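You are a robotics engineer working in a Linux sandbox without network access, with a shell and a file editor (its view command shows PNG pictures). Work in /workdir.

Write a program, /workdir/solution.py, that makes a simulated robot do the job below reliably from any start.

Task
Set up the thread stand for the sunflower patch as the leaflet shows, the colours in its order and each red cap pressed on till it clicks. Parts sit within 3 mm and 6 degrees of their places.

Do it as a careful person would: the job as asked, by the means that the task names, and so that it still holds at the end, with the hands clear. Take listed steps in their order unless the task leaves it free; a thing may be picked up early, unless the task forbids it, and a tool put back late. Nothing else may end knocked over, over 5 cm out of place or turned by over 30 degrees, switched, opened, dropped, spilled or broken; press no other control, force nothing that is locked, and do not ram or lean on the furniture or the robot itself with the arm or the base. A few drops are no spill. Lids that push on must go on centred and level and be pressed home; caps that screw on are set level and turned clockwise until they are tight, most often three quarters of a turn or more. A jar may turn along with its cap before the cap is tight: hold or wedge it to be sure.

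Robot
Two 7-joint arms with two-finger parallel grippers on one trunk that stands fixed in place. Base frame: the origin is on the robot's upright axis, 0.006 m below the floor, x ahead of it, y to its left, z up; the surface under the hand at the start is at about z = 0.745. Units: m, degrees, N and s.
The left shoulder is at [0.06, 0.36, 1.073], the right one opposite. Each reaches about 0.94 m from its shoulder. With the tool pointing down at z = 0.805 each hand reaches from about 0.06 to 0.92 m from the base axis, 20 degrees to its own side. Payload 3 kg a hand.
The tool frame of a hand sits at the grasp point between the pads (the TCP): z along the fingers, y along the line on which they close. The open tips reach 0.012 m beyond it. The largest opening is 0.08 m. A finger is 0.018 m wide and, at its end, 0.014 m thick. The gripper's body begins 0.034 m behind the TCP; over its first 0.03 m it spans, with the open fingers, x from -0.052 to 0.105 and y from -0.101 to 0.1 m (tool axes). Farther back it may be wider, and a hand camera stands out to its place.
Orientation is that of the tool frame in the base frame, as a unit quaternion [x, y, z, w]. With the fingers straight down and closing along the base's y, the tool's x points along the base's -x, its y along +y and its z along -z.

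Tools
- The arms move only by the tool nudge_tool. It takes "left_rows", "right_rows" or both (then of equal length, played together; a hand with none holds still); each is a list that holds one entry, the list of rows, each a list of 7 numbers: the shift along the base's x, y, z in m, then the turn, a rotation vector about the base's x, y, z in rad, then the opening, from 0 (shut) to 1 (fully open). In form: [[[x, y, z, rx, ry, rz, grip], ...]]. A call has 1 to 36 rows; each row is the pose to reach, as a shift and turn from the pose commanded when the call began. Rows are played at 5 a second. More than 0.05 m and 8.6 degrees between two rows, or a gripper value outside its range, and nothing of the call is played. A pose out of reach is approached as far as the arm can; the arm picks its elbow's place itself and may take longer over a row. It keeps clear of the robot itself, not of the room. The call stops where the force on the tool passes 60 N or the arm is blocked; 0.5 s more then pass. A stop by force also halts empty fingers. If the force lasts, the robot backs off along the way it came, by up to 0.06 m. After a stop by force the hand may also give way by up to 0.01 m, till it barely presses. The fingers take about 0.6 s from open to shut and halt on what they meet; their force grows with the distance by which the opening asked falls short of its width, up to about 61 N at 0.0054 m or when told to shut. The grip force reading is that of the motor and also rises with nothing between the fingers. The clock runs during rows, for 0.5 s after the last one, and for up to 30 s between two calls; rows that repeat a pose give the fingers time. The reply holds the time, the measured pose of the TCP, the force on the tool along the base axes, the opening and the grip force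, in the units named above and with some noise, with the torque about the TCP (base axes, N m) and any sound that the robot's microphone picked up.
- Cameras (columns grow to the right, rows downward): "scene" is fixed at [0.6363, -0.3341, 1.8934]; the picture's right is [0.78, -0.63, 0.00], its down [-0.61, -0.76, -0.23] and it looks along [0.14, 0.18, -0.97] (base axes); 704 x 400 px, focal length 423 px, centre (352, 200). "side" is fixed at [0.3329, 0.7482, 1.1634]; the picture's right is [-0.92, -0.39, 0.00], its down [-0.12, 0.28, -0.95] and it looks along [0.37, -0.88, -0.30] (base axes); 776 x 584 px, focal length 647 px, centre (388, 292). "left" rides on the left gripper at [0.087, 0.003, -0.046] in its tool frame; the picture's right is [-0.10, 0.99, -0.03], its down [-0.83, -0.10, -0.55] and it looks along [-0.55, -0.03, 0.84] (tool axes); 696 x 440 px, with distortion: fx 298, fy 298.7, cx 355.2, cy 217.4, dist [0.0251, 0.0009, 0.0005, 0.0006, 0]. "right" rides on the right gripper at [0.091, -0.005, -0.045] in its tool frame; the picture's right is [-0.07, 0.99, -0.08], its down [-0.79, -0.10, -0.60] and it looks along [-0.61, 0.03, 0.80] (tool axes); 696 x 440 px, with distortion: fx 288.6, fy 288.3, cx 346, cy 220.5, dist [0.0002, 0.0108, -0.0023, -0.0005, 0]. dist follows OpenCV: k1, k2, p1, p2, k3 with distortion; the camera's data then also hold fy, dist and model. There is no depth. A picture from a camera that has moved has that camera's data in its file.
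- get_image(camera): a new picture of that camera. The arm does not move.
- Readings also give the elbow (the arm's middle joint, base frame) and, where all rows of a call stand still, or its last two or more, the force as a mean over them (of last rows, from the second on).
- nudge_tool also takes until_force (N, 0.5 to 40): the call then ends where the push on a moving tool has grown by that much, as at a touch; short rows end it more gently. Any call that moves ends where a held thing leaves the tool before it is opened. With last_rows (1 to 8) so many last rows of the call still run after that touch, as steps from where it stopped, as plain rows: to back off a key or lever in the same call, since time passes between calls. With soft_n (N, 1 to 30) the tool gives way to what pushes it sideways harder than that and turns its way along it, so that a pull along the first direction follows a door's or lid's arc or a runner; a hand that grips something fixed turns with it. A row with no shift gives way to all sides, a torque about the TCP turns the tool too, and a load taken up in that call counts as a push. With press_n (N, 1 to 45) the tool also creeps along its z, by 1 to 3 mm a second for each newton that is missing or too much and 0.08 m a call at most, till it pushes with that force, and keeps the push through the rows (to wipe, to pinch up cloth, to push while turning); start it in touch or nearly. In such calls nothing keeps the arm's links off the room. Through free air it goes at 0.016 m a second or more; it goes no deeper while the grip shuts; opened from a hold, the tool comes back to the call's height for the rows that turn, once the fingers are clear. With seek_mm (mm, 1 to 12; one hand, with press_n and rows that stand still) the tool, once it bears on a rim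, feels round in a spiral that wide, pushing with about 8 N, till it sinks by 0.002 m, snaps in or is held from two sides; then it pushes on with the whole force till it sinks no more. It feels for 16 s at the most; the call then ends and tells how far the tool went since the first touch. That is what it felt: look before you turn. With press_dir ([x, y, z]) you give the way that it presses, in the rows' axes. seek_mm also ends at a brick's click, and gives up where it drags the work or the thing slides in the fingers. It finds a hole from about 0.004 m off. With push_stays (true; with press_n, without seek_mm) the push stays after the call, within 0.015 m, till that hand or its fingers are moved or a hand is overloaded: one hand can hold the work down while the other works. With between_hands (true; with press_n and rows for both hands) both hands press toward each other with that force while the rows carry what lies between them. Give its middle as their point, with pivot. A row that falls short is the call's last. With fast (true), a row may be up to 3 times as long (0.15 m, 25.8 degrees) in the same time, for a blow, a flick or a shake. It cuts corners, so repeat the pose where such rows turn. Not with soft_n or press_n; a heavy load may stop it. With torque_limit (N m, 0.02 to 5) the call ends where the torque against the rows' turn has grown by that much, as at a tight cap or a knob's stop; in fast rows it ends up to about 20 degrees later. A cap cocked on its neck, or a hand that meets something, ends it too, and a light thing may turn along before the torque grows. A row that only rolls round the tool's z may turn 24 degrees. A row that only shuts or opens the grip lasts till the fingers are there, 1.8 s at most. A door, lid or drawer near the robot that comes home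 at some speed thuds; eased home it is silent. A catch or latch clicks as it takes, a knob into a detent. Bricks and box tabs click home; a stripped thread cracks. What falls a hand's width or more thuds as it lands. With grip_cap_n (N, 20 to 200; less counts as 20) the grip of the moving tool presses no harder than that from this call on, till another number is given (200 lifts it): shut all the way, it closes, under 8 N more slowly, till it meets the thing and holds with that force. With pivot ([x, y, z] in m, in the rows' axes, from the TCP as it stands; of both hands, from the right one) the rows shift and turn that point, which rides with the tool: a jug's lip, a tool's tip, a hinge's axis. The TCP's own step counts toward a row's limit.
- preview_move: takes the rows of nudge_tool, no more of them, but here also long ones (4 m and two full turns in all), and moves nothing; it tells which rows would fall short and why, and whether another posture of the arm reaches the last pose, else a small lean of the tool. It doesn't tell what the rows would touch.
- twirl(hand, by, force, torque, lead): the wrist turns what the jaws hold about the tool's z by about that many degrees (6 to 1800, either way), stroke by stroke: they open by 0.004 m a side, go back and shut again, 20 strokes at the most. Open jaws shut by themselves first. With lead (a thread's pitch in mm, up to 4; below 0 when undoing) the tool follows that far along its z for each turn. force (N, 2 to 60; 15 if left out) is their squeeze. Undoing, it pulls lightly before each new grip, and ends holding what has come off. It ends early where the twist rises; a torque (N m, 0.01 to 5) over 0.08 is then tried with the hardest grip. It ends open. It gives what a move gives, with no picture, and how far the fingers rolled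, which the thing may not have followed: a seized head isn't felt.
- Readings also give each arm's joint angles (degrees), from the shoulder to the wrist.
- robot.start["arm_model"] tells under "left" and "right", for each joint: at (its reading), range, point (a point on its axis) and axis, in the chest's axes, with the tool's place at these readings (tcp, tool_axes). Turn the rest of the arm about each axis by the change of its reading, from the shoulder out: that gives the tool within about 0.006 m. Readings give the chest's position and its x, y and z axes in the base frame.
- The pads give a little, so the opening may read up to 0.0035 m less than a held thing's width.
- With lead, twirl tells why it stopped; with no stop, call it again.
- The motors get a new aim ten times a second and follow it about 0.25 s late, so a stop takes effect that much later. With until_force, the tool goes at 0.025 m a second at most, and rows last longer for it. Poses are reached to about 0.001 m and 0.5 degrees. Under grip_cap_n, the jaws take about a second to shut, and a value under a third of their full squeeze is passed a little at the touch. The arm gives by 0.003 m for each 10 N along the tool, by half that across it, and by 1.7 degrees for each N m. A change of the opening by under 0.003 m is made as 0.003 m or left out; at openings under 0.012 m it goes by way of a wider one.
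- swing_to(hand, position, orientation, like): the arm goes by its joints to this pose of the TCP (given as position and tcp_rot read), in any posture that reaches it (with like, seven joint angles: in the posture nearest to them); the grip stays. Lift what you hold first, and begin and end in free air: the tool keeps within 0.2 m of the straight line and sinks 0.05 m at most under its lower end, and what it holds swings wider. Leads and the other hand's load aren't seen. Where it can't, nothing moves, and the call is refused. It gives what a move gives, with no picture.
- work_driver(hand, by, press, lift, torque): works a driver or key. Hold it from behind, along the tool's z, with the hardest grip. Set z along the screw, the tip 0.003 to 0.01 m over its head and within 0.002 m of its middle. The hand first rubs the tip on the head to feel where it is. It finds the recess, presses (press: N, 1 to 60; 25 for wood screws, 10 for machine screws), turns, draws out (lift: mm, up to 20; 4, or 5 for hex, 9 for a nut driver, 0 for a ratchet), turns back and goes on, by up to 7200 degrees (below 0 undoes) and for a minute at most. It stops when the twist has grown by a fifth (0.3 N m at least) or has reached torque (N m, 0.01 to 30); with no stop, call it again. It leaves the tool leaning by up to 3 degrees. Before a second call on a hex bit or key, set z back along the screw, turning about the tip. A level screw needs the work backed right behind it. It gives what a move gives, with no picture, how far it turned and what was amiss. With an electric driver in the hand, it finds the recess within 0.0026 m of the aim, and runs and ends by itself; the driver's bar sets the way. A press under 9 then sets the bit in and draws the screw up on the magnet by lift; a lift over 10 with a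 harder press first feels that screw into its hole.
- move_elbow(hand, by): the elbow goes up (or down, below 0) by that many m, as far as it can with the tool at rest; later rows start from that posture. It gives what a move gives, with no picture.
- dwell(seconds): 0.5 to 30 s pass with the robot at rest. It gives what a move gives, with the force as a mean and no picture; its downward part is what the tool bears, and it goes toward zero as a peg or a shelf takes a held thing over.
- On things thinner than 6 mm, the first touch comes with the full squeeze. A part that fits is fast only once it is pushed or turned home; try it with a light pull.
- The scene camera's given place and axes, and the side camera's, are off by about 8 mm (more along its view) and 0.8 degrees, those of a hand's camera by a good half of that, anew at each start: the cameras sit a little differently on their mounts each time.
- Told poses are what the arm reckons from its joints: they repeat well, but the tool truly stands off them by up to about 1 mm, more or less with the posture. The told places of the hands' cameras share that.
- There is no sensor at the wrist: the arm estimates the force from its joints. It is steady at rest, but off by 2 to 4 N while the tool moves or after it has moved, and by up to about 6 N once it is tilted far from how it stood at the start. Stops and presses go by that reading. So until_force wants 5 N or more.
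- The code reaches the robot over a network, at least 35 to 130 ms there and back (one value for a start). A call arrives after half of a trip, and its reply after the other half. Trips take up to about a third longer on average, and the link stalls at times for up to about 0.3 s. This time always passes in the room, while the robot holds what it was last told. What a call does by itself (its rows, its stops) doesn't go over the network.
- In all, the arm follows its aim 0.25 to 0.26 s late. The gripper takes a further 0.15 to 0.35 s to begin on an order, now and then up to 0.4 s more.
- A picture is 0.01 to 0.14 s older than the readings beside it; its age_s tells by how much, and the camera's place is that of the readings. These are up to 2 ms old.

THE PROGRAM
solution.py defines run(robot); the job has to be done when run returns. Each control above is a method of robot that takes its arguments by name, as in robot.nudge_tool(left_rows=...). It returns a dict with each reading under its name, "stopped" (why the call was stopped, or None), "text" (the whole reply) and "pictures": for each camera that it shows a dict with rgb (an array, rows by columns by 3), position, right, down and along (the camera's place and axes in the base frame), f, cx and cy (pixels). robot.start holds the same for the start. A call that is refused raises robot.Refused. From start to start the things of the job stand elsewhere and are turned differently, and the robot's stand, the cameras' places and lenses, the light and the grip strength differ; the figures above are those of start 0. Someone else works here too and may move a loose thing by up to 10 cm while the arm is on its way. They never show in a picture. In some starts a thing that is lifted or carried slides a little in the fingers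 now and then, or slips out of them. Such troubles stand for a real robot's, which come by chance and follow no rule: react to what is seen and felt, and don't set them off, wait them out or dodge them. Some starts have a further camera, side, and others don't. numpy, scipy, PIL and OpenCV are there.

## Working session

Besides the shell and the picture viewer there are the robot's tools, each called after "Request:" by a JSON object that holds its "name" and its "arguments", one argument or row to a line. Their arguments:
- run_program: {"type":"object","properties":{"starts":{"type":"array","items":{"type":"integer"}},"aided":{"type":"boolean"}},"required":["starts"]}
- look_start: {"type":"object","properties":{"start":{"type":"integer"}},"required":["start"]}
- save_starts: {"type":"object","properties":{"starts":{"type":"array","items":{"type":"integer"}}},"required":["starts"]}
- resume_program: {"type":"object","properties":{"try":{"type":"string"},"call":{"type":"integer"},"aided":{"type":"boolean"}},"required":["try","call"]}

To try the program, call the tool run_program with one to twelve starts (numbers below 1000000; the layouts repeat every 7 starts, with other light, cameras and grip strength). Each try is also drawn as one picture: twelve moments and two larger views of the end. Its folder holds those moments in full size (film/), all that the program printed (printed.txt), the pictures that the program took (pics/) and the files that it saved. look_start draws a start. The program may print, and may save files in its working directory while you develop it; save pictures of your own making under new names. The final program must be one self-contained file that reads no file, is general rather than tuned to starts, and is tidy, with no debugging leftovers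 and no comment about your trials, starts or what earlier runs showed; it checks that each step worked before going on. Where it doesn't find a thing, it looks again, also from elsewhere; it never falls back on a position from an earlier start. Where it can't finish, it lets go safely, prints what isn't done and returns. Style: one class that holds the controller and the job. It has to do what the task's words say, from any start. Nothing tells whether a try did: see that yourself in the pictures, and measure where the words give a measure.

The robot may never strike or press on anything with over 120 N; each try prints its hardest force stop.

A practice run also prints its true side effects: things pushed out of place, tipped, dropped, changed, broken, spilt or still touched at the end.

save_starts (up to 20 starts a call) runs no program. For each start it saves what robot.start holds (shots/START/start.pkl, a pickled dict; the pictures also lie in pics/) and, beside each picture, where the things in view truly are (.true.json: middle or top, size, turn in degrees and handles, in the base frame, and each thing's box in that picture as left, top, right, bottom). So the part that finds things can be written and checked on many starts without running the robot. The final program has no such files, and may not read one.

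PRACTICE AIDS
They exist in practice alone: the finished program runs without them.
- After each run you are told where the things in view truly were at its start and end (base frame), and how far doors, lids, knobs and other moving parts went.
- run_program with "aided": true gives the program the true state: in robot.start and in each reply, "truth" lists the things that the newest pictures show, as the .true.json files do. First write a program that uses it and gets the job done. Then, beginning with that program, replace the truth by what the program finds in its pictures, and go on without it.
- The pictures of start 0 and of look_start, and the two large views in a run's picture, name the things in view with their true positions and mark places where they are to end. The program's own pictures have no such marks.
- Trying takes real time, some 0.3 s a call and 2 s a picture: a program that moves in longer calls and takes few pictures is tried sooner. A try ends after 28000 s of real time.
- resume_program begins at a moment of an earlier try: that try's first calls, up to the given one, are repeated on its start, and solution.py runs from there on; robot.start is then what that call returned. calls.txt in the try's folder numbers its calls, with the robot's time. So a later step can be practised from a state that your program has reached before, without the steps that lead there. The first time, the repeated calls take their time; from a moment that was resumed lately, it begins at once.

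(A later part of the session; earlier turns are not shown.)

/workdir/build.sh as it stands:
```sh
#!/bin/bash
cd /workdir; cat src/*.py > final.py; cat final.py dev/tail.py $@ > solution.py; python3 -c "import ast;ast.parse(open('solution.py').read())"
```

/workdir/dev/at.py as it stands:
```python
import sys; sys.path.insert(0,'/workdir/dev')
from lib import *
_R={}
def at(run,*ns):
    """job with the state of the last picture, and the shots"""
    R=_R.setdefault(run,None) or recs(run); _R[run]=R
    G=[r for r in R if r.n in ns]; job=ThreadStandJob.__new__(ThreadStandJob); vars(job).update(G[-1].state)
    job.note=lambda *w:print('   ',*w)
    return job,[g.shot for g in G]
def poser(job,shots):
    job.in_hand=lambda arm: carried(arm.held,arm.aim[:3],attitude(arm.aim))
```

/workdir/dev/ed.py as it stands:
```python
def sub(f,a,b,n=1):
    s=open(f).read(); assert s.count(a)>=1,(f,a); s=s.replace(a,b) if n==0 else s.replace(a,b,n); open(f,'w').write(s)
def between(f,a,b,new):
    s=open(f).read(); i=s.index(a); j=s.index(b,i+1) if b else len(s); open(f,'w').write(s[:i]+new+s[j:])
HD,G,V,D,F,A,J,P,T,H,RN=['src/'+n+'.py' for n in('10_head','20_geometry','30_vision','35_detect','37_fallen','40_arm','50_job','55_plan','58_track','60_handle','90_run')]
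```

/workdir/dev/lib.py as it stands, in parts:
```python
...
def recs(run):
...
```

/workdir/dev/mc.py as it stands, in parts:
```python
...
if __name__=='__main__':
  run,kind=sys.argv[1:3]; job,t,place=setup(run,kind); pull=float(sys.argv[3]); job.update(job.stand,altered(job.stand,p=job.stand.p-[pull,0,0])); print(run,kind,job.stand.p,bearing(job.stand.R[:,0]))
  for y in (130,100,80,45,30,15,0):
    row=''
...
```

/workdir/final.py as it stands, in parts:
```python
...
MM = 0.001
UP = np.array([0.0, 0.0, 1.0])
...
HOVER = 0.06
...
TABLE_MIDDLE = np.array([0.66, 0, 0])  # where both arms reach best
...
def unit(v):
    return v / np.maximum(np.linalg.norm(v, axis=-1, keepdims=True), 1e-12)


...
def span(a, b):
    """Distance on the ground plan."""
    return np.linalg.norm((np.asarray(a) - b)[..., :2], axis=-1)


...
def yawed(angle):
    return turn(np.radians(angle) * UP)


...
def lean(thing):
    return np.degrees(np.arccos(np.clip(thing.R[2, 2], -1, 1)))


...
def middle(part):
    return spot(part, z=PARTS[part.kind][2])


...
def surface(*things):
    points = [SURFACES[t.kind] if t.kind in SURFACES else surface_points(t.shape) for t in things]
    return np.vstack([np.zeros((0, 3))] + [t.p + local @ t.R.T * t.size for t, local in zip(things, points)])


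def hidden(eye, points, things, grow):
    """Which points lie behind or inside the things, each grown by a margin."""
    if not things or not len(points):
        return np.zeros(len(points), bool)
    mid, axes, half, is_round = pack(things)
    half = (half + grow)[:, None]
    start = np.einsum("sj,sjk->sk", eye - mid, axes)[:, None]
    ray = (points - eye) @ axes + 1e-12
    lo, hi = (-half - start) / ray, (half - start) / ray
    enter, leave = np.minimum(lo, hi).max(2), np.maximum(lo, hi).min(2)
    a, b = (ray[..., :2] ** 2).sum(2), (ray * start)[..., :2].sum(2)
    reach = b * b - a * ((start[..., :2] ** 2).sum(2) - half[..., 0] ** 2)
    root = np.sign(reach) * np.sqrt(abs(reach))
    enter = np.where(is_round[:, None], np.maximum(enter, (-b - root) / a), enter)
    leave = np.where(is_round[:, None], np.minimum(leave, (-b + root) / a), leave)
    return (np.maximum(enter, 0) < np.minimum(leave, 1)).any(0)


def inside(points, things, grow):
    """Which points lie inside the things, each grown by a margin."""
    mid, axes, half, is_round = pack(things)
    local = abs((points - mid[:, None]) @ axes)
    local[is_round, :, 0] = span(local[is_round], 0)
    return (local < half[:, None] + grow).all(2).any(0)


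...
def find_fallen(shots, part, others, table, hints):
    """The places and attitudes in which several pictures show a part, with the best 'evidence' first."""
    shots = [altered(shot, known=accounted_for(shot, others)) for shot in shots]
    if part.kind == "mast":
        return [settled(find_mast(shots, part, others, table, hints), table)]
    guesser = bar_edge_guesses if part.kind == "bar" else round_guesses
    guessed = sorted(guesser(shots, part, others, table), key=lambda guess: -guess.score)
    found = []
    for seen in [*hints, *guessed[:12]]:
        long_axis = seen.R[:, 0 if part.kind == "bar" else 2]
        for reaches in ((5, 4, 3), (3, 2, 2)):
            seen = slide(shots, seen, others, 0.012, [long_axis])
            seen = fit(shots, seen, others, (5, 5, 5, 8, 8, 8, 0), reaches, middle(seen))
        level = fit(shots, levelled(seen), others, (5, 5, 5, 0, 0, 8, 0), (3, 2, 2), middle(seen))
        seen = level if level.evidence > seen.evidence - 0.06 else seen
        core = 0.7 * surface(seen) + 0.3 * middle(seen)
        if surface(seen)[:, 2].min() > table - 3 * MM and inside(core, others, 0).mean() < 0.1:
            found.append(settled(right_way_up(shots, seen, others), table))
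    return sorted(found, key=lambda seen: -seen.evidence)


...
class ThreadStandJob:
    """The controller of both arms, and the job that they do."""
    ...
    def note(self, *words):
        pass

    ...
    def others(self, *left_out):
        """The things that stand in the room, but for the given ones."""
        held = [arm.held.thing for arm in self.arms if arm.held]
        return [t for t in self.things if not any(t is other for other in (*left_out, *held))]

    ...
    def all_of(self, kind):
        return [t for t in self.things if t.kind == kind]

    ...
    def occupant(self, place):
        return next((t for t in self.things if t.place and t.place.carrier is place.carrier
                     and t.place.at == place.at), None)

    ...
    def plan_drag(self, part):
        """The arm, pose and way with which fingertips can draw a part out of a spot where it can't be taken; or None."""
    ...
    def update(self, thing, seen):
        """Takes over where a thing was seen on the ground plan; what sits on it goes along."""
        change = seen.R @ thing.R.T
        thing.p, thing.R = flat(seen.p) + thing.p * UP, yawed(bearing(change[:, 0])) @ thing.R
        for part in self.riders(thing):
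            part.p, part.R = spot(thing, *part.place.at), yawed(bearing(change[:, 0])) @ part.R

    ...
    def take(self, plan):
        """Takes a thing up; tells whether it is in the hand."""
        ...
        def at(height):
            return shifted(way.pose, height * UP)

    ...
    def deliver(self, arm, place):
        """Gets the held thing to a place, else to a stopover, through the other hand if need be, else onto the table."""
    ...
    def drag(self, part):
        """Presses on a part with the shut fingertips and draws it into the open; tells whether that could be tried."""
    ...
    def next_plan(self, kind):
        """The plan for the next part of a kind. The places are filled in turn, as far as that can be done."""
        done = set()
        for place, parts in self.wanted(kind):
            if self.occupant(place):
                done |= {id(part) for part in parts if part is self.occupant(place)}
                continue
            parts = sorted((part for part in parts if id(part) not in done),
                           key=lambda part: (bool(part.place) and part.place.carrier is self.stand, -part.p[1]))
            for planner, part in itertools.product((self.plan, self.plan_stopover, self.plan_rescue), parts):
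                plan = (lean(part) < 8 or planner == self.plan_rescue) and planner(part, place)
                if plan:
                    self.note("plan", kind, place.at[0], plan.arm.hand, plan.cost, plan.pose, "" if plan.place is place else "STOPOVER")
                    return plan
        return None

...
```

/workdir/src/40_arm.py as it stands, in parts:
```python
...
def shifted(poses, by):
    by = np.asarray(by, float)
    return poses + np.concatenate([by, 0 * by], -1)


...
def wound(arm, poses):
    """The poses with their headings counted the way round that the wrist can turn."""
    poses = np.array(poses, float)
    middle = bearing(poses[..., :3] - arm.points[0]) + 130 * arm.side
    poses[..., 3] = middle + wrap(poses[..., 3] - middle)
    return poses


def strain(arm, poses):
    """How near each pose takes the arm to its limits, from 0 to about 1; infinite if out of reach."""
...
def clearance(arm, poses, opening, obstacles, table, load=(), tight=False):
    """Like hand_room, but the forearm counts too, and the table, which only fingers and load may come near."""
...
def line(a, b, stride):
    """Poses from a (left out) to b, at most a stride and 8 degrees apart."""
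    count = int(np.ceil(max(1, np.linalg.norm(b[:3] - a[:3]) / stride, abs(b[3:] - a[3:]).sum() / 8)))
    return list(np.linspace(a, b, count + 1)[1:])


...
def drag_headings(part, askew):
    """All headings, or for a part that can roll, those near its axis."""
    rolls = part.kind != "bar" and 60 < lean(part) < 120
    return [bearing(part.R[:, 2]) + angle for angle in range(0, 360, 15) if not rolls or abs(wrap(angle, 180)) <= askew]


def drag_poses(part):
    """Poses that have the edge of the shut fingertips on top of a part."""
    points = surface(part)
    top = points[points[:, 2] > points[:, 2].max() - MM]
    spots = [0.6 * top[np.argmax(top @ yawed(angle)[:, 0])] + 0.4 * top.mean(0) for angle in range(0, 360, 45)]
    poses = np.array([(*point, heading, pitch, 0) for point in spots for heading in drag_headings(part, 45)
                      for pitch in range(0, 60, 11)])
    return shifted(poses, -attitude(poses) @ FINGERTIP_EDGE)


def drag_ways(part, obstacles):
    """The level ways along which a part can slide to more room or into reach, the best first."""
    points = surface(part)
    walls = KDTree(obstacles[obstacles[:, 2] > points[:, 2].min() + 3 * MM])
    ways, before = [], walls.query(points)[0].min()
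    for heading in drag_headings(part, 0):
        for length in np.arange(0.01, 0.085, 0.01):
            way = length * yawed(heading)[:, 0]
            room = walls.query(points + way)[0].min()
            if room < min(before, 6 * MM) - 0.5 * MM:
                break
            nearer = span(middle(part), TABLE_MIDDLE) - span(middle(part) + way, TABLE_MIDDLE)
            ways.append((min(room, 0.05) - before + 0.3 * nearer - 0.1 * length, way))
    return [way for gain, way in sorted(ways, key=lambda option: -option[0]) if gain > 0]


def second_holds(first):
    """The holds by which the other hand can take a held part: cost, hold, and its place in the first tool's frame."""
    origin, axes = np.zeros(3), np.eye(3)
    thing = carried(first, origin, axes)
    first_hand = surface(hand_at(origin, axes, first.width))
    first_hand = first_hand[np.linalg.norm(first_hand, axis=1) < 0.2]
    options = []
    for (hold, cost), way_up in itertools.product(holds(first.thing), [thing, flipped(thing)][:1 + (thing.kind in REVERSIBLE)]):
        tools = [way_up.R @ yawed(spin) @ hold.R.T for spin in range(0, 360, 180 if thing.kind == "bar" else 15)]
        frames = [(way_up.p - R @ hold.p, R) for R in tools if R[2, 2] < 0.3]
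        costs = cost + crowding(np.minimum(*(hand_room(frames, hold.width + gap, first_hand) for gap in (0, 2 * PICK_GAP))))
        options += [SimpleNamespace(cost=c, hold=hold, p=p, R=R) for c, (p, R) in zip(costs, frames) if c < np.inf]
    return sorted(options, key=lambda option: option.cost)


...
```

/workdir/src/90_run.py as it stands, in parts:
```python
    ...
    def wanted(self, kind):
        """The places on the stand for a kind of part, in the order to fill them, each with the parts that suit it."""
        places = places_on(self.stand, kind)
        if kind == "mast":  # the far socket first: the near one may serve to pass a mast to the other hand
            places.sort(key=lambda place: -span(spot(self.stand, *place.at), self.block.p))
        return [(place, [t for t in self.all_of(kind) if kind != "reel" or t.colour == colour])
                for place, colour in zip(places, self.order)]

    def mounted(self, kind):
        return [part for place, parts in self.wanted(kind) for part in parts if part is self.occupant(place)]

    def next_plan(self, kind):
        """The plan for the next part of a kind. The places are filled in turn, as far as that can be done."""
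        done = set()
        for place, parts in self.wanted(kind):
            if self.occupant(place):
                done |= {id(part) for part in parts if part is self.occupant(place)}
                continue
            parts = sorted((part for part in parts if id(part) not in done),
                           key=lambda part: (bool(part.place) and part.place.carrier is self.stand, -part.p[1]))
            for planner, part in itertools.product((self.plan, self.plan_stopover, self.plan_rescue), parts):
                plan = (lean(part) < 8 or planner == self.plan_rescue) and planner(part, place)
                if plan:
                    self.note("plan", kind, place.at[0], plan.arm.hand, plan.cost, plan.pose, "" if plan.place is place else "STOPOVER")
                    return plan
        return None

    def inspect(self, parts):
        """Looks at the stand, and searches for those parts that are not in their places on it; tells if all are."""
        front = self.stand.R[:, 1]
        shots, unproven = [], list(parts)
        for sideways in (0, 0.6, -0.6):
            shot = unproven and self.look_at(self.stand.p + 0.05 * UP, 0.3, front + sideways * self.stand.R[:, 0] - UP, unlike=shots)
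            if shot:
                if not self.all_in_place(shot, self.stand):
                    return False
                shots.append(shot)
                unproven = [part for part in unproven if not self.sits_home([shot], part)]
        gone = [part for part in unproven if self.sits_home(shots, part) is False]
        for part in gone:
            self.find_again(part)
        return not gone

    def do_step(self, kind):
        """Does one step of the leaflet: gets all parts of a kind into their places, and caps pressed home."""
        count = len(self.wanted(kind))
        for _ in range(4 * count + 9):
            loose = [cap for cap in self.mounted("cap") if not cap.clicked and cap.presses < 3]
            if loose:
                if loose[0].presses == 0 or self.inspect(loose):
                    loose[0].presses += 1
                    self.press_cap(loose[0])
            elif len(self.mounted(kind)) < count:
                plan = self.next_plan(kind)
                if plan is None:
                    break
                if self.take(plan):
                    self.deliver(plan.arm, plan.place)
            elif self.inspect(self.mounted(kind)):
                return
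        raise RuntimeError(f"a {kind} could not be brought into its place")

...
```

```bash
cd /workdir && python3 - <<'E'
import sys; sys.path.insert(0,'dev')
from ed import *
between(A,'def drag_ways(','def second_holds','''def drag_ways(part, others):
    """The level ways along which a part can slide to more room or into reach, the best first."""
    points, obstacles = surface(part), surface(*others)
    walls = KDTree(obstacles[obstacles[:, 2] > points[:, 2].min() + 3 * MM])

    def merit(way):
        return min(walls.query(points + way)[0].min(), 0.04) - 0.5 * span(middle(part) + way, TABLE_MIDDLE) - 0.1 * span(way, 0)

    def free(way):
        return not inside(points + way + MM * UP, others, -1.5 * MM).any()

    ways = [way for heading in drag_headings(part, 0)
            for way in itertools.takewhile(free, np.outer(np.arange(5, 95, 5) * MM, yawed(heading)[:, 0]))]
    return sorted((way for way in ways if merit(way) > merit(0 * UP) + 4 * MM), key=merit, reverse=True)


''')
sub(P,'drag_ways(part, obstacles)','drag_ways(part, self.others(part))')
E
cat > /tmp/t.py <<'E'
import sys; sys.path.insert(0,'dev')
from mc import *
R=recs('020_start30'); job=ThreadStandJob.__new__(ThreadStandJob); vars(job).update(R[-1].state); job.note=lambda *w:None
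t=[t for t in job.all_of('seat') if not t.place and span(t.p,job.stand.p)<0.12][0]
print((t.p-job.stand.p)@job.stand.R/MM/job.size)
W=drag_ways(t,job.others(t)); print(len(W),np.array(W[:5])@job.stand.R/MM)
ob=surface(*job.others(t))
for arm in job.arms:
    P=wound(arm,drag_poses(t)); c=np.maximum(strain(arm,P),strain(arm,shifted(P,HOVER*UP))); P=P[c<np.inf]
    r=clearance(arm,P,0,ob,job.table,tight=True); print(len(P),np.sort(r)[::-1][:5]/MM,P[r.argmax()])
t0=time.time(); p=job.plan_drag(t); print(p and (p.pose,p.way@job.stand.R),time.time()-t0)
E
python3 /tmp/t.py
```

```text
pics 8 recs 6
[-47.7108   1.7602  17.2468]
52 [[-45.9645 -77.3774   0.    ]
 [-43.4109 -73.0787   0.    ]
 [-40.8573 -68.7799   0.    ]
 [-38.3037 -64.4812   0.    ]
 [-35.7501 -60.1825   0.    ]]
139 [4. 4. 4. 4. 4.] [  0.8297  -0.0576   0.7806 -41.8782  33.       0.    ]
378 [4.0592 4.     4.     4.     4.    ] [  0.8117  -0.0415   0.7799 -41.8782  55.       0.    ]
None 1.4834907054901123
```

```bash
cd /workdir && python3 - <<'E'
import sys; sys.path.insert(0,'dev')
from ed import *
sub(A,'''    spots = [0.6 * top[np.argmax(top @ yawed(angle)[:, 0])] + 0.4 * top.mean(0) for angle in range(0, 360, 45)]
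''','''    rim = np.unique([top[np.argmax(top @ yawed(angle)[:, 0])] for angle in range(0, 360, 30)], axis=0)
    spots = rim + 4 * MM * unit(top.mean(0) - rim)
''')
E
python3 /tmp/t.py; sed -i 's/ pull=float(sys.argv\[3\]);/ pull=0;/; s/for y in (130,100,80,45,30,15,0)/for y in (100,80,45,30,15,0,-22,-50)/' dev/mc.py
export OMP_NUM_THREADS=1; python3 dev/mc.py 015_start33 cap > /tmp/a.txt & python3 dev/mc.py 015_start33 seat > /tmp/b.txt; wait; paste /tmp/a.txt /tmp/b.txt
```

```text
pics 8 recs 6
[-47.7108   1.7602  17.2468]
52 [[-45.9645 -77.3774   0.    ]
 [-43.4109 -73.0787   0.    ]
 [-40.8573 -68.7799   0.    ]
 [-38.3037 -64.4812   0.    ]
 [-35.7501 -60.1825   0.    ]]
209 [4. 4. 4. 4. 4.] [  0.7981  -0.0567   0.7805 273.1218  44.       0.    ]
584 [6.062 4.    4.    4.    4.   ] [  0.8115  -0.0368   0.7799 -41.8782  55.       0.    ]
None 4.355032444000244
015_start33 cap [ 0.776  -0.11    0.7286] -103.3052938388161	015_start33 seat [ 0.776  -0.11    0.7286] -103.28402361331139
 100 XXXx.....	 100 XXXx.....
  80 XXX......	  80 XXx......
  45 11XXXx1..	  45   x...x  
  30 11XXXxx..	  30    x..   
  15 11XXXXX1.	  15  x111... 
   0 11X X X1.	   0     1 1. 
 -22 .       .	 -22     1 1. 
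 -50 ..1 1 1..	 -50    ..... 
```

```bash
cd /workdir && python3 - <<'E'
import sys; sys.path.insert(0,'dev')
from ed import *
sub(A,'''    def free(way):
        return not inside(points + way + MM * UP, others, -1.5 * MM).any()
''','''    def free(way):  # it finds its own way round what it only grazes
        return not inside(core(part) + way, others, 0).any()
''')
sub(F,'''        core = 0.7 * surface(seen) + 0.3 * middle(seen)
''','')
sub(F,'inside(core, others, 0)','inside(core(seen), others, 0)')
sub(G,'def hidden(','''def core(part):
    """Points well inside a part."""
    return 0.65 * surface(part) + 0.35 * middle(part)


def hidden(''')
between(RN,'    def next_plan(self','    def inspect','''    def first_plan(self, parts, place):
        """The plan to take one of the parts for a place, by the simplest means that will do; or None."""
        for planner, part in itertools.product((self.plan, self.plan_stopover, self.plan_rescue), parts):
            plan = (lean(part) < 8 or planner == self.plan_rescue) and planner(part, place)
            if plan:
                self.note("plan", part.kind, place.at[0], plan.arm.hand, plan.cost, plan.pose, "" if plan.place is place else "STOPOVER")
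                return plan
        return None

    def fill_next(self, kind):
        """Goes for the first free place that a part can be had for; tells if there is one. Fallen parts come first."""
        done = [id(part) for part in self.mounted(kind)]
        for place, parts in self.wanted(kind):
            parts = sorted((part for part in parts if id(part) not in done and not self.occupant(place)),
                           key=lambda part: (bool(part.place) and part.place.carrier is self.stand, -part.p[1]))
            fallen = [part for part in parts if not part.place and (lean(part) > 8 or part.p[2] > self.table + 5 * MM)]
            for choice in (fallen, parts):
                plan = self.first_plan(choice, place)
                if plan and self.take(plan):
                    self.deliver(plan.arm, plan.place)
                if plan or any(self.drag(part) for part in choice if not part.place):
                    return True
        return False

''')
sub(RN,'''                plan = self.next_plan(kind)
                if plan is None:
                    break
                if self.take(plan):
                    self.deliver(plan.arm, plan.place)
''','''                if not self.fill_next(kind):
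                    break
''')
E
python3 /tmp/t.py | tail -1; grep -n "done" src/90_run.py
```

```text
None 4.900836229324341
25:        done = [id(part) for part in self.mounted(kind)]
27:            parts = sorted((part for part in parts if id(part) not in done and not self.occupant(place)),
74:            print("Not done: the steps for", ", ".join(steps_left))
```

```bash
cd /workdir && python3 - <<'E'
import sys; sys.path.insert(0,'dev')
from ed import *
sub(RN,'''        done = [id(part) for part in self.mounted(kind)]
        for place, parts in self.wanted(kind):
            parts = sorted((part for part in parts if id(part) not in done and not self.occupant(place)),
''','''        done = set()
        for place, parts in self.wanted(kind):
            if self.occupant(place):
                done |= {id(part) for part in parts if part is self.occupant(place)}
                continue
            parts = sorted((part for part in parts if id(part) not in done),
''')
E
cat >> /tmp/t.py <<'E'
pose=P[r.argmax()]; print((pose[:3]-job.stand.p)@job.stand.R/MM)
for w in W[::6]:
    Q=np.array(line(pose,shifted(pose,w),0.015)); print((w@job.stand.R/MM).round(),(clearance(arm,Q,0,ob,job.table,tight=True)/MM).round(1),strain(arm,Q).max())
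for o in job.others(t):
    c=clearance(arm,Q[:2],0,surface(o),job.table,tight=True)
    if c.min()<0.02: print(o.kind,o.p,c)
E
python3 /tmp/t.py | tail -n +10
```

```text
None 4.984314203262329
[-59.8947 -15.3132  42.1642]
[-24. -87.   0.] [4. 4. 4. 4. 4. 4. 4.] 0.1755609734361893
[-18. -63.   0.] [4. 4. 4. 4. 4.] 0.15394856084193134
[-38. -64.   0.] [4. 4. 4. 4. 4.] inf
[36. 35. -0.] [4. 4. 4. 4.] 0.10546421211287291
[47. 45. -0.] [4. 4. 4. 4. 4.] 0.10405483425764767
[39. 22.  0.] [4. 4. 4. 4.] 0.09379815387778143
[-31. -52.   0.] [4. 4. 4. 4. 4.] 0.8329494618453023
[ 48. -14.   0.] [4. 4. 4. 4.] 0.06745842770809933
[15. 26. -0.] [4. 4. 4.] 0.13089614765377847
[ 43. -12.   0.] [4. 4. 4.] 0.056672634602882334
[13. 21. -0.] [4. 4.] 0.12708052720752225
[-23. -39.   0.] [4. 4. 4.] 0.4293057741209535
stand [ 0.7836 -0.092   0.7377] [0.0066 0.0051]
reel [0.7363 0.1166 0.7377] [0.004 0.004]
reel [0.8802 0.0908 0.7377] [0.0165 0.0148]
```

```bash
cd /workdir && rm -rf runs/020_* runs/013_* && ./build.sh && python3 -c "import ast;ast.parse(open('solution.py').read())" && df -h . | tail -1
```

```text
/dev/vda        252G  3.1G   79G   4% /
```

Request:
{"name": "run_program", "arguments": {
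  "starts": [39,40,41,42,43,44,45,46,47,48,49,50]
}}

```text
start 39: the program ran to its end; ended at 615 s after 261 calls; force stops 0; side effects: none; picture: runs/021_start39/film.png
truly, at the start (base frame, m): thread stand base middle [0.77, -0.036, 0.797], turned -87.0 degrees; reel seat middle [0.686, -0.215, 0.754], turned -117.0 degrees; yellow embroidery reel middle [0.867, 0.214, 0.778], turned -89.0 degrees; reel seat middle [0.579, -0.348, 0.754], turned -86.0 degrees; blue embroidery reel middle [0.677, 0.1, 0.778], turned -111.0 degrees; reel seat middle [0.614, -0.284, 0.754], turned -82.0 degrees; brown embroidery reel middle [0.787, 0.228, 0.778], turned -147.0 degrees; reel seat middle [0.643, -0.431, 0.754], turned -117.0 degrees; green embroidery reel middle [0.676, 0.202, 0.778], turned -115.0 degrees; guide mast middle [0.925, -0.332, 0.832], turned -145.0 degrees; guide mast middle [0.897, -0.382, 0.832], turned 105.0 degrees; thread guide bar middle [0.62, -0.091, 0.754], turned -79.0 degrees; reel cap middle [0.812, -0.262, 0.754], turned -136.0 degrees; reel cap middle [0.74, -0.255, 0.754], turned -67.0 degrees; reel cap middle [0.802, -0.407, 0.754], turned -120.0 degrees; reel cap middle [0.801, -0.469, 0.754], turned -90.0 degrees
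truly, at the end (base frame, m): thread stand base middle [0.77, -0.036, 0.797], turned -87.0 degrees; reel seat middle [0.745, 0.05, 0.771], turned -105.0 degrees; yellow embroidery reel middle [0.745, 0.05, 0.806], turned -130.0 degrees; reel seat middle [0.749, -0.066, 0.771], turned -34.0 degrees; blue embroidery reel middle [0.748, -0.008, 0.806], turned -73.0 degrees; reel seat middle [0.747, -0.008, 0.771], turned -45.0 degrees; brown embroidery reel middle [0.749, -0.065, 0.806], turned -143.0 degrees; reel seat middle [0.752, -0.124, 0.771], turned -57.0 degrees; green embroidery reel middle [0.752, -0.124, 0.806], turned -158.0 degrees; guide mast middle [0.8, 0.055, 0.841], turned -104.0 degrees; guide mast middle [0.809, -0.123, 0.841], turned 117.0 degrees; thread guide bar middle [0.805, -0.034, 0.908], turned 93.0 degrees; reel cap middle [0.747, -0.008, 0.843], turned -132.0 degrees; reel cap middle [0.744, 0.05, 0.843], turned -71.0 degrees; reel cap middle [0.75, -0.066, 0.843], turned -95.0 degrees; reel cap middle [0.752, -0.124, 0.843], turned -58.0 degrees
The thread stand is set up: yellow, blue, brown, green

start 40: the program ran to its end; ended at 661 s after 280 calls; force stops 0; side effects: none; picture: runs/021_start40/film.png
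truly, at the start (base frame, m): thread stand base middle [0.775, -0.109, 0.779], turned -103.0 degrees; reel seat middle [0.559, -0.302, 0.737], turned -107.0 degrees; brown embroidery reel middle [0.7, 0.214, 0.761], turned -75.0 degrees; reel seat middle [0.551, -0.415, 0.737], turned -101.0 degrees; yellow embroidery reel middle [0.826, 0.227, 0.761], turned -105.0 degrees; reel seat middle [0.633, -0.295, 0.737], turned -86.0 degrees; green embroidery reel middle [0.608, 0.067, 0.761], turned -75.0 degrees; reel seat middle [0.651, -0.402, 0.737], turned -109.0 degrees; blue embroidery reel middle [0.771, 0.077, 0.761], turned -74.0 degrees; guide mast middle [0.835, -0.383, 0.812], turned -90.0 degrees; guide mast middle [0.815, -0.436, 0.812], turned 15.0 degrees; thread guide bar middle [0.591, -0.126, 0.738], turned -101.0 degrees; reel cap middle [0.718, -0.282, 0.738], turned -73.0 degrees; reel cap middle [0.717, -0.338, 0.738], turned -77.0 degrees; reel cap middle [0.725, -0.41, 0.738], turned -127.0 degrees; reel cap middle [0.725, -0.502, 0.738], turned -122.0 degrees
truly, at the end (base frame, m): thread stand base middle [0.776, -0.109, 0.779], turned -103.0 degrees; reel seat middle [0.763, -0.076, 0.754], turned -58.0 degrees; brown embroidery reel middle [0.775, -0.021, 0.788], turned -139.0 degrees; reel seat middle [0.737, -0.187, 0.754], turned -38.0 degrees; yellow embroidery reel middle [0.763, -0.076, 0.788], turned -140.0 degrees; reel seat middle [0.775, -0.022, 0.754], turned -78.0 degrees; green embroidery reel middle [0.75, -0.132, 0.788], turned -157.0 degrees; reel seat middle [0.75, -0.132, 0.754], turned -83.0 degrees; blue embroidery reel middle [0.737, -0.187, 0.788], turned -41.0 degrees; guide mast middle [0.829, -0.033, 0.822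], turned -29.0 degrees; guide mast middle [0.79, -0.201, 0.822], turned 42.0 degrees; thread guide bar middle [0.809, -0.116, 0.886], turned -103.0 degrees; reel cap middle [0.775, -0.022, 0.824], turned -97.0 degrees; reel cap middle [0.762, -0.077, 0.824], turned -70.0 degrees; reel cap middle [0.75, -0.132, 0.824], turned -84.0 degrees; reel cap middle [0.737, -0.187, 0.824], turned -106.0 degrees
The thread stand is set up: brown, yellow, green, blue

start 41: the program ran to its end; ended at 666 s after 277 calls; force stops 0; side effects: none; picture: runs/021_start41/film.png
truly, at the start (base frame, m): thread stand base middle [0.757, -0.036, 0.797], turned -105.0 degrees; reel seat middle [0.578, -0.272, 0.754], turned -94.0 degrees; yellow embroidery reel middle [0.937, 0.215, 0.778], turned -133.0 degrees; reel seat middle [0.569, -0.397, 0.754], turned -87.0 degrees; blue embroidery reel middle [0.849, 0.136, 0.778], turned -90.0 degrees; reel seat middle [0.688, -0.28, 0.754], turned -98.0 degrees; brown embroidery reel middle [0.617, 0.24, 0.778], turned -93.0 degrees; reel seat middle [0.636, -0.403, 0.754], turned -86.0 degrees; green embroidery reel middle [0.76, 0.216, 0.778], turned -117.0 degrees; guide mast middle [0.857, -0.256, 0.831], turned -146.0 degrees; guide mast middle [0.862, -0.313, 0.831], turned -177.0 degrees; thread guide bar middle [0.588, -0.081, 0.755], turned -99.0 degrees; reel cap middle [0.682, -0.21, 0.755], turned -121.0 degrees; reel cap middle [0.736, -0.215, 0.755], turned -143.0 degrees; reel cap middle [0.751, -0.36, 0.755], turned -130.0 degrees; reel cap middle [0.861, -0.38, 0.755], turned -93.0 degrees
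truly, at the end (base frame, m): thread stand base middle [0.756, -0.038, 0.797], turned -105.0 degrees; reel seat middle [0.758, 0.051, 0.771], turned -85.0 degrees; yellow embroidery reel middle [0.758, 0.051, 0.806], turned -161.0 degrees; reel seat middle [0.729, -0.06, 0.771], turned -55.0 degrees; blue embroidery reel middle [0.744, -0.004, 0.806], turned -66.0 degrees; reel seat middle [0.743, -0.004, 0.771], turned -60.0 degrees; brown embroidery reel middle [0.729, -0.06, 0.806], turned -73.0 degrees; reel seat middle [0.713, -0.115, 0.771], turned -37.0 degrees; green embroidery reel middle [0.714, -0.115, 0.806], turned -91.0 degrees; guide mast middle [0.812, 0.038, 0.84], turned -119.0 degrees; guide mast middle [0.766, -0.131, 0.84], turned -162.0 degrees; thread guide bar middle [0.789, -0.046, 0.905], turned 75.0 degrees; reel cap middle [0.758, 0.051, 0.842], turned -123.0 degrees; reel cap middle [0.743, -0.005, 0.842], turned -88.0 degrees; reel cap middle [0.728, -0.06, 0.842], turned -129.0 degrees; reel cap middle [0.713, -0.115, 0.842], turned -146.0 degrees
The thread stand is set up: yellow, blue, brown, green

start 42: the program ran to its end; ended at 609 s after 276 calls; force stops 0; side effects: none; picture: runs/021_start42/film.png
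truly, at the start (base frame, m): thread stand base middle [0.8, -0.06, 0.794], turned -123.0 degrees; reel seat middle [0.691, -0.264, 0.751], turned -146.0 degrees; brown embroidery reel middle [0.704, 0.26, 0.775], turned -133.0 degrees; reel seat middle [0.525, -0.393, 0.751], turned -112.0 degrees; yellow embroidery reel middle [0.897, 0.197, 0.775], turned -112.0 degrees; reel seat middle [0.585, -0.316, 0.751], turned -66.0 degrees; green embroidery reel middle [0.627, 0.025, 0.775], turned -105.0 degrees; reel seat middle [0.647, -0.369, 0.751], turned -87.0 degrees; blue embroidery reel middle [0.828, 0.132, 0.775], turned -98.0 degrees; guide mast middle [0.897, -0.375, 0.828], turned 45.0 degrees; guide mast middle [0.849, -0.408, 0.828], turned -57.0 degrees; thread guide bar middle [0.606, -0.115, 0.752], turned -126.0 degrees; reel cap middle [0.797, -0.26, 0.752], turned -107.0 degrees; reel cap middle [0.773, -0.302, 0.752], turned -133.0 degrees; reel cap middle [0.733, -0.396, 0.752], turned -105.0 degrees; reel cap middle [0.729, -0.488, 0.752], turned -87.0 degrees
truly, at the end (base frame, m): thread stand base middle [0.801, -0.06, 0.794], turned -123.0 degrees; reel seat middle [0.83, 0.024, 0.768], turned -111.0 degrees; brown embroidery reel middle [0.83, 0.024, 0.803], turned -170.0 degrees; reel seat middle [0.736, -0.12, 0.768], turned -50.0 degrees; yellow embroidery reel middle [0.798, -0.024, 0.803], turned -108.0 degrees; reel seat middle [0.799, -0.024, 0.768], turned -23.0 degrees; green embroidery reel middle [0.768, -0.072, 0.803], turned -75.0 degrees; reel seat middle [0.767, -0.072, 0.768], turned -54.0 degrees; blue embroidery reel middle [0.736, -0.12, 0.803], turned -66.0 degrees; guide mast middle [0.877, -0.004, 0.837],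 turned 109.0 degrees; guide mast middle [0.782, -0.152, 0.837], turned -37.0 degrees; thread guide bar middle [0.829, -0.079, 0.903], turned -123.0 degrees; reel cap middle [0.83, 0.024, 0.839], turned -9.0 degrees; reel cap middle [0.798, -0.024, 0.839], turned -152.0 degrees; reel cap middle [0.767, -0.073, 0.839], turned -67.0 degrees; reel cap middle [0.736, -0.121, 0.839], turned -85.0 degrees
The thread stand is set up: brown, yellow, green, blue

start 43: the program ran to its end; ended at 657 s after 280 calls; force stops 0; side effects: none; picture: runs/021_start43/film.png
truly, at the start (base frame, m): thread stand base middle [0.768, 0.183, 0.78], turned -90.0 degrees; reel seat middle [0.584, 0.03, 0.736], turned -120.0 degrees; brown embroidery reel middle [0.716, 0.482, 0.761], turned -110.0 degrees; reel seat middle [0.627, -0.178, 0.736], turned -88.0 degrees; yellow embroidery reel middle [0.829, 0.419, 0.761], turned -65.0 degrees; reel seat middle [0.625, -0.057, 0.736], turned -65.0 degrees; green embroidery reel middle [0.594, 0.378, 0.761], turned -111.0 degrees; reel seat middle [0.72, -0.228, 0.736], turned -108.0 degrees; blue embroidery reel middle [0.717, 0.367, 0.761], turned -78.0 degrees; guide mast middle [0.856, -0.101, 0.814], turned 22.0 degrees; guide mast middle [0.876, -0.155, 0.814], turned 102.0 degrees; thread guide bar middle [0.59, 0.205, 0.737], turned -85.0 degrees; reel cap middle [0.737, -0.047, 0.737], turned -125.0 degrees; reel cap middle [0.742, 0.005, 0.737], turned -75.0 degrees; reel cap middle [0.796, -0.058, 0.737], turned -36.0 degrees; reel cap middle [0.785, -0.192, 0.737], turned -71.0 degrees
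truly, at the end (base frame, m): thread stand base middle [0.768, 0.183, 0.78], turned -90.0 degrees; reel seat middle [0.746, 0.27, 0.754], turned -126.0 degrees; brown embroidery reel middle [0.746, 0.271, 0.789], turned -152.0 degrees; reel seat middle [0.747, 0.154, 0.754], turned -61.0 degrees; yellow embroidery reel middle [0.747, 0.212, 0.789], turned -36.0 degrees; reel seat middle [0.747, 0.212, 0.754], turned -46.0 degrees; green embroidery reel middle [0.747, 0.154, 0.789], turned -86.0 degrees; reel seat middle [0.747, 0.095, 0.754], turned -80.0 degrees; blue embroidery reel middle [0.746, 0.095, 0.789], turned -99.0 degrees; guide mast middle [0.802, 0.272, 0.824], turned 44.0 degrees; guide mast middle [0.803, 0.094, 0.824], turned 123.0 degrees; thread guide bar middle [0.802, 0.183, 0.89], turned -90.0 degrees; reel cap middle [0.746, 0.212, 0.826], turned -130.0 degrees; reel cap middle [0.746, 0.27, 0.826], turned -113.0 degrees; reel cap middle [0.747, 0.154, 0.826], turned -35.0 degrees; reel cap middle [0.747, 0.096, 0.826], turned -60.0 degrees
The thread stand is set up: brown, yellow, green, blue

start 44: the program ran to its end; ended at 606 s after 272 calls; force stops 0; side effects: none; picture: runs/021_start44/film.png
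truly, at the start (base frame, m): thread stand base middle [0.782, -0.091, 0.787], turned -131.0 degrees; reel seat middle [0.56, -0.301, 0.743], turned -121.0 degrees; green embroidery reel middle [0.735, 0.117, 0.768], turned -63.0 degrees; reel seat middle [0.585, -0.384, 0.743], turned -112.0 degrees; brown embroidery reel middle [0.784, 0.249, 0.768], turned -90.0 degrees; reel seat middle [0.687, -0.334, 0.743], turned -87.0 degrees; blue embroidery reel middle [0.878, 0.091, 0.768], turned -92.0 degrees; reel seat middle [0.651, -0.442, 0.743], turned -101.0 degrees; yellow embroidery reel middle [0.924, 0.198, 0.768], turned -88.0 degrees; guide mast middle [0.848, -0.41, 0.822], turned 52.0 degrees; guide mast middle [0.848, -0.469, 0.822], turned 9.0 degrees; thread guide bar middle [0.624, -0.133, 0.744], turned -122.0 degrees; reel cap middle [0.839, -0.294, 0.744], turned -53.0 degrees; reel cap middle [0.76, -0.267, 0.744], turned -75.0 degrees; reel cap middle [0.634, -0.307, 0.744], turned -99.0 degrees; reel cap middle [0.715, -0.491, 0.744], turned -54.0 degrees
truly, at the end (base frame, m): thread stand base middle [0.783, -0.091, 0.787], turned -131.0 degrees; reel seat middle [0.825, -0.01, 0.761], turned -101.0 degrees; green embroidery reel middle [0.825, -0.01, 0.797], turned -100.0 degrees; reel seat middle [0.747, -0.1, 0.761], turned -38.0 degrees; brown embroidery reel middle [0.786, -0.055, 0.797], turned -115.0 degrees; reel seat middle [0.786, -0.055, 0.761], turned -55.0 degrees; blue embroidery reel middle [0.747, -0.1, 0.797], turned -108.0 degrees; reel seat middle [0.708, -0.144, 0.761], turned -62.0 degrees; yellow embroidery reel middle [0.708, -0.145, 0.797], turned -101.0 degrees; guide mast middle [0.869, -0.046, 0.832], turned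 90.0 degrees; guide mast middle [0.75, -0.183, 0.832], turned 26.0 degrees; thread guide bar middle [0.809, -0.114, 0.9], turned -131.0 degrees; reel cap middle [0.786, -0.055, 0.834], turned -25.0 degrees; reel cap middle [0.825, -0.01, 0.834], turned -11.0 degrees; reel cap middle [0.747, -0.099, 0.834], turned -108.0 degrees; reel cap middle [0.708, -0.144, 0.834], turned -61.0 degrees
The thread stand is set up: green, brown, blue, yellow

start 45: the program ran to its end; ended at 98 s after 37 calls; force stops 0; side effects: none; picture: runs/021_start45/film.png
truly, at the start (base frame, m): thread stand base middle [0.808, -0.103, 0.786], turned -73.0 degrees; reel seat middle [0.538, -0.237, 0.741], turned -120.0 degrees; brown embroidery reel middle [0.646, 0.162, 0.767], turned -115.0 degrees; reel seat middle [0.538, -0.352, 0.741], turned -104.0 degrees; yellow embroidery reel middle [0.785, 0.186, 0.767], turned -57.0 degrees; reel seat middle [0.621, -0.356, 0.741], turned -90.0 degrees; blue embroidery reel middle [0.702, 0.121, 0.767], turned -134.0 degrees; reel seat middle [0.583, -0.428, 0.741], turned -93.0 degrees; green embroidery reel middle [0.615, 0.069, 0.767], turned -86.0 degrees; guide mast middle [0.866, -0.358, 0.822], turned -177.0 degrees; guide mast middle [0.883, -0.415, 0.822], turned 35.0 degrees; thread guide bar middle [0.652, -0.134, 0.742], turned -104.0 degrees; reel cap middle [0.741, -0.315, 0.742], turned -135.0 degrees; reel cap middle [0.687, -0.371, 0.742], turned -91.0 degrees; reel cap middle [0.695, -0.43, 0.742], turned -115.0 degrees; reel cap middle [0.724, -0.524, 0.742], turned -51.0 degrees
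truly, at the end (base frame, m): thread stand base middle [0.858, -0.016, 0.786], turned -75.0 degrees; reel seat middle [0.538, -0.237, 0.741], turned -120.0 degrees; brown embroidery reel middle [0.646, 0.162, 0.767], turned -115.0 degrees; reel seat middle [0.538, -0.352, 0.741], turned -104.0 degrees; yellow embroidery reel middle [0.785, 0.186, 0.767], turned -57.0 degrees; reel seat middle [0.621, -0.356, 0.741], turned -90.0 degrees; blue embroidery reel middle [0.702, 0.121, 0.767], turned -134.0 degrees; reel seat middle [0.583, -0.428, 0.741], turned -93.0 degrees; green embroidery reel middle [0.615, 0.069, 0.767], turned -86.0 degrees; guide mast middle [0.866, -0.358, 0.822], turned -177.0 degrees; guide mast middle [0.883, -0.415, 0.822], turned 35.0 degrees; thread guide bar middle [0.652, -0.134, 0.742], turned -104.0 degrees; reel cap middle [0.741, -0.315, 0.742], turned -135.0 degrees; reel cap middle [0.687, -0.371, 0.742], turned -91.0 degrees; reel cap middle [0.695, -0.43, 0.742], turned -115.0 degrees; reel cap middle [0.724, -0.524, 0.742], turned -51.0 degrees
Stopped: the leaflet could not be read
Not done: the steps for seat, reel, cap, mast, bar

start 46: the program ran to its end; ended at 613 s after 271 calls; force stops 0; side effects: none; picture: runs/021_start46/film.png
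truly, at the start (base frame, m): thread stand base middle [0.77, -0.036, 0.797], turned -87.0 degrees; reel seat middle [0.686, -0.215, 0.754], turned -117.0 degrees; yellow embroidery reel middle [0.867, 0.214, 0.778], turned -89.0 degrees; reel seat middle [0.579, -0.348, 0.754], turned -86.0 degrees; blue embroidery reel middle [0.677, 0.1, 0.778], turned -111.0 degrees; reel seat middle [0.614, -0.284, 0.754], turned -82.0 degrees; brown embroidery reel middle [0.787, 0.228, 0.778], turned -147.0 degrees; reel seat middle [0.643, -0.431, 0.754], turned -117.0 degrees; green embroidery reel middle [0.676, 0.202, 0.778], turned -115.0 degrees; guide mast middle [0.925, -0.332, 0.832], turned -145.0 degrees; guide mast middle [0.897, -0.382, 0.832], turned 105.0 degrees; thread guide bar middle [0.62, -0.091, 0.754], turned -79.0 degrees; reel cap middle [0.812, -0.262, 0.754], turned -136.0 degrees; reel cap middle [0.74, -0.255, 0.754], turned -67.0 degrees; reel cap middle [0.802, -0.407, 0.754], turned -120.0 degrees; reel cap middle [0.801, -0.469, 0.754], turned -90.0 degrees
truly, at the end (base frame, m): thread stand base middle [0.77, -0.036, 0.797], turned -87.0 degrees; reel seat middle [0.745, 0.05, 0.771], turned -117.0 degrees; yellow embroidery reel middle [0.745, 0.05, 0.806], turned -144.0 degrees; reel seat middle [0.749, -0.066, 0.771], turned -37.0 degrees; blue embroidery reel middle [0.748, -0.007, 0.806], turned -77.0 degrees; reel seat middle [0.747, -0.008, 0.771], turned -49.0 degrees; brown embroidery reel middle [0.749, -0.066, 0.806], turned -143.0 degrees; reel seat middle [0.752, -0.124, 0.771], turned -61.0 degrees; green embroidery reel middle [0.753, -0.124, 0.806], turned -157.0 degrees; guide mast middle [0.8, 0.055, 0.841], turned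 -103.0 degrees; guide mast middle [0.809, -0.123, 0.841], turned 117.0 degrees; thread guide bar middle [0.805, -0.033, 0.908], turned 93.0 degrees; reel cap middle [0.747, -0.008, 0.843], turned -141.0 degrees; reel cap middle [0.745, 0.05, 0.843], turned -67.0 degrees; reel cap middle [0.75, -0.066, 0.843], turned -99.0 degrees; reel cap middle [0.752, -0.124, 0.843], turned -59.0 degrees
The thread stand is set up: yellow, blue, brown, green

start 47: the program ran to its end; ended at 717 s after 314 calls; force stops 0; side effects: none; picture: runs/021_start47/film.png
truly, at the start (base frame, m): thread stand base middle [0.775, -0.109, 0.779], turned -103.0 degrees; reel seat middle [0.559, -0.302, 0.737], turned -107.0 degrees; brown embroidery reel middle [0.7, 0.214, 0.761], turned -75.0 degrees; reel seat middle [0.551, -0.415, 0.737], turned -101.0 degrees; yellow embroidery reel middle [0.826, 0.227, 0.761], turned -105.0 degrees; reel seat middle [0.633, -0.295, 0.737], turned -86.0 degrees; green embroidery reel middle [0.608, 0.067, 0.761], turned -75.0 degrees; reel seat middle [0.651, -0.402, 0.737], turned -109.0 degrees; blue embroidery reel middle [0.771, 0.077, 0.761], turned -74.0 degrees; guide mast middle [0.835, -0.383, 0.812], turned -90.0 degrees; guide mast middle [0.815, -0.436, 0.812], turned 15.0 degrees; thread guide bar middle [0.591, -0.126, 0.738], turned -101.0 degrees; reel cap middle [0.718, -0.282, 0.738], turned -73.0 degrees; reel cap middle [0.717, -0.338, 0.738], turned -77.0 degrees; reel cap middle [0.725, -0.41, 0.738], turned -127.0 degrees; reel cap middle [0.725, -0.502, 0.738], turned -122.0 degrees
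truly, at the end (base frame, m): thread stand base middle [0.722, -0.093, 0.779], turned -103.0 degrees; reel seat middle [0.708, -0.061, 0.754], turned -83.0 degrees; brown embroidery reel middle [0.721, -0.006, 0.788], turned -107.0 degrees; reel seat middle [0.682, -0.171, 0.754], turned -38.0 degrees; yellow embroidery reel middle [0.708, -0.061, 0.788], turned -116.0 degrees; reel seat middle [0.72, -0.006, 0.754], turned -64.0 degrees; green embroidery reel middle [0.696, -0.116, 0.788], turned -27.0 degrees; reel seat middle [0.695, -0.116, 0.754], turned -81.0 degrees; blue embroidery reel middle [0.683, -0.171, 0.788], turned -84.0 degrees; guide mast middle [0.774, -0.017, 0.822], turned -32.0 degrees; guide mast middle [0.735, -0.185, 0.822], turned 42.0 degrees; thread guide bar middle [0.755, -0.1, 0.886], turned -103.0 degrees; reel cap middle [0.721, -0.006, 0.824], turned -3.0 degrees; reel cap middle [0.708, -0.061, 0.824], turned -70.0 degrees; reel cap middle [0.695, -0.116, 0.824], turned -92.0 degrees; reel cap middle [0.682, -0.171, 0.824], turned -108.0 degrees
The thread stand is set up: brown, yellow, green, blue

start 48: the program ran to its end; ended at 633 s after 270 calls; force stops 1, the hardest at 60 N; side effects: none; picture: runs/021_start48/film.png
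truly, at the start (base frame, m): thread stand base middle [0.757, -0.036, 0.797], turned -105.0 degrees; reel seat middle [0.578, -0.272, 0.754], turned -94.0 degrees; yellow embroidery reel middle [0.937, 0.215, 0.778], turned -133.0 degrees; reel seat middle [0.569, -0.397, 0.754], turned -87.0 degrees; blue embroidery reel middle [0.849, 0.136, 0.778], turned -90.0 degrees; reel seat middle [0.688, -0.28, 0.754], turned -98.0 degrees; brown embroidery reel middle [0.617, 0.24, 0.778], turned -93.0 degrees; reel seat middle [0.636, -0.403, 0.754], turned -86.0 degrees; green embroidery reel middle [0.76, 0.216, 0.778], turned -117.0 degrees; guide mast middle [0.857, -0.256, 0.831], turned -146.0 degrees; guide mast middle [0.862, -0.313, 0.831], turned -177.0 degrees; thread guide bar middle [0.588, -0.081, 0.755], turned -99.0 degrees; reel cap middle [0.682, -0.21, 0.755], turned -121.0 degrees; reel cap middle [0.736, -0.215, 0.755], turned -143.0 degrees; reel cap middle [0.751, -0.36, 0.755], turned -130.0 degrees; reel cap middle [0.861, -0.38, 0.755], turned -93.0 degrees
truly, at the end (base frame, m): thread stand base middle [0.757, -0.036, 0.797], turned -105.0 degrees; reel seat middle [0.759, 0.053, 0.771], turned -85.0 degrees; yellow embroidery reel middle [0.759, 0.053, 0.806], turned -164.0 degrees; reel seat middle [0.729, -0.058, 0.771], turned -52.0 degrees; blue embroidery reel middle [0.744, -0.002, 0.806], turned -60.0 degrees; reel seat middle [0.744, -0.002, 0.771], turned -56.0 degrees; brown embroidery reel middle [0.729, -0.058, 0.806], turned -70.0 degrees; reel seat middle [0.714, -0.113, 0.771], turned -40.0 degrees; green embroidery reel middle [0.714, -0.113, 0.806], turned -94.0 degrees; guide mast middle [0.842, -0.002, 0.754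], turned 177.0 degrees; guide mast middle [0.813, 0.04, 0.84], turned -152.0 degrees; thread guide bar middle [0.588, -0.081, 0.755], turned -99.0 degrees; reel cap middle [0.759, 0.053, 0.842], turned -144.0 degrees; reel cap middle [0.744, -0.002, 0.842], turned -62.0 degrees; reel cap middle [0.729, -0.058, 0.842], turned -122.0 degrees; reel cap middle [0.714, -0.113, 0.842], turned -143.0 degrees
Stopped: a mast could not be brought into its place
Not done: the steps for mast, bar

start 49: the program ran to its end; ended at 634 s after 278 calls; force stops 1, the hardest at 60 N; side effects: none; picture: runs/021_start49/film.png
truly, at the start (base frame, m): thread stand base middle [0.8, -0.06, 0.794], turned -123.0 degrees; reel seat middle [0.691, -0.264, 0.751], turned -146.0 degrees; brown embroidery reel middle [0.704, 0.26, 0.775], turned -133.0 degrees; reel seat middle [0.525, -0.393, 0.751], turned -112.0 degrees; yellow embroidery reel middle [0.897, 0.197, 0.775], turned -112.0 degrees; reel seat middle [0.585, -0.316, 0.751], turned -66.0 degrees; green embroidery reel middle [0.627, 0.025, 0.775], turned -105.0 degrees; reel seat middle [0.647, -0.368, 0.751], turned -87.0 degrees; blue embroidery reel middle [0.828, 0.132, 0.775], turned -98.0 degrees; guide mast middle [0.897, -0.375, 0.828], turned 45.0 degrees; guide mast middle [0.85, -0.408, 0.828], turned -57.0 degrees; thread guide bar middle [0.606, -0.115, 0.752], turned -125.0 degrees; reel cap middle [0.797, -0.26, 0.752], turned -107.0 degrees; reel cap middle [0.773, -0.302, 0.752], turned -133.0 degrees; reel cap middle [0.733, -0.396, 0.752], turned -104.0 degrees; reel cap middle [0.729, -0.488, 0.752], turned -87.0 degrees
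truly, at the end (base frame, m): thread stand base middle [0.8, -0.06, 0.794], turned -123.0 degrees; reel seat middle [0.829, 0.024, 0.768], turned -119.0 degrees; brown embroidery reel middle [0.829, 0.024, 0.803], turned -168.0 degrees; reel seat middle [0.736, -0.121, 0.768], turned -50.0 degrees; yellow embroidery reel middle [0.798, -0.024, 0.803], turned -108.0 degrees; reel seat middle [0.798, -0.025, 0.768], turned -24.0 degrees; green embroidery reel middle [0.767, -0.073, 0.803], turned -77.0 degrees; reel seat middle [0.767, -0.072, 0.768], turned -48.0 degrees; blue embroidery reel middle [0.737, -0.121, 0.803], turned -65.0 degrees; guide mast middle [0.877, -0.004, 0.837], turned 111.0 degrees; guide mast middle [0.782, -0.153, 0.837], turned -39.0 degrees; thread guide bar middle [0.829, -0.079, 0.903], turned -123.0 degrees; reel cap middle [0.829, 0.024, 0.839], turned -110.0 degrees; reel cap middle [0.798, -0.024, 0.839], turned -150.0 degrees; reel cap middle [0.767, -0.073, 0.839], turned -113.0 degrees; reel cap middle [0.736, -0.121, 0.839], turned -92.0 degrees
The thread stand is set up: brown, yellow, green, blue

start 50: the program ran to its end; ended at 679 s after 291 calls; force stops 0; side effects: none; picture: runs/021_start50/film.png
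truly, at the start (base frame, m): thread stand base middle [0.768, 0.183, 0.78], turned -90.0 degrees; reel seat middle [0.584, 0.03, 0.736], turned -120.0 degrees; brown embroidery reel middle [0.716, 0.482, 0.761], turned -110.0 degrees; reel seat middle [0.627, -0.178, 0.736], turned -88.0 degrees; yellow embroidery reel middle [0.829, 0.419, 0.761], turned -65.0 degrees; reel seat middle [0.625, -0.057, 0.736], turned -65.0 degrees; green embroidery reel middle [0.594, 0.378, 0.761], turned -111.0 degrees; reel seat middle [0.72, -0.228, 0.736], turned -108.0 degrees; blue embroidery reel middle [0.717, 0.367, 0.761], turned -78.0 degrees; guide mast middle [0.856, -0.101, 0.814], turned 22.0 degrees; guide mast middle [0.876, -0.155, 0.814], turned 102.0 degrees; thread guide bar middle [0.59, 0.205, 0.737], turned -85.0 degrees; reel cap middle [0.737, -0.047, 0.737], turned -125.0 degrees; reel cap middle [0.742, 0.005, 0.737], turned -75.0 degrees; reel cap middle [0.796, -0.058, 0.737], turned -36.0 degrees; reel cap middle [0.785, -0.192, 0.737], turned -71.0 degrees
truly, at the end (base frame, m): thread stand base middle [0.768, 0.183, 0.78], turned -90.0 degrees; reel seat middle [0.746, 0.27, 0.754], turned -131.0 degrees; brown embroidery reel middle [0.747, 0.27, 0.789], turned -155.0 degrees; reel seat middle [0.746, 0.154, 0.754], turned -58.0 degrees; yellow embroidery reel middle [0.747, 0.212, 0.789], turned -38.0 degrees; reel seat middle [0.746, 0.212, 0.754], turned -46.0 degrees; green embroidery reel middle [0.746, 0.154, 0.789], turned -82.0 degrees; reel seat middle [0.747, 0.095, 0.754], turned -80.0 degrees; blue embroidery reel middle [0.748, 0.096, 0.789], turned -98.0 degrees; guide mast middle [0.803, 0.272, 0.824], turned 44.0 degrees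; guide mast middle [0.803, 0.094, 0.824], turned 122.0 degrees; thread guide bar middle [0.803, 0.184, 0.89], turned -90.0 degrees; reel cap middle [0.747, 0.212, 0.826], turned -129.0 degrees; reel cap middle [0.747, 0.27, 0.826], turned -120.0 degrees; reel cap middle [0.747, 0.154, 0.826], turned -35.0 degrees; reel cap middle [0.747, 0.096, 0.826], turned -57.0 degrees
The thread stand is set up: brown, yellow, green, blue
```

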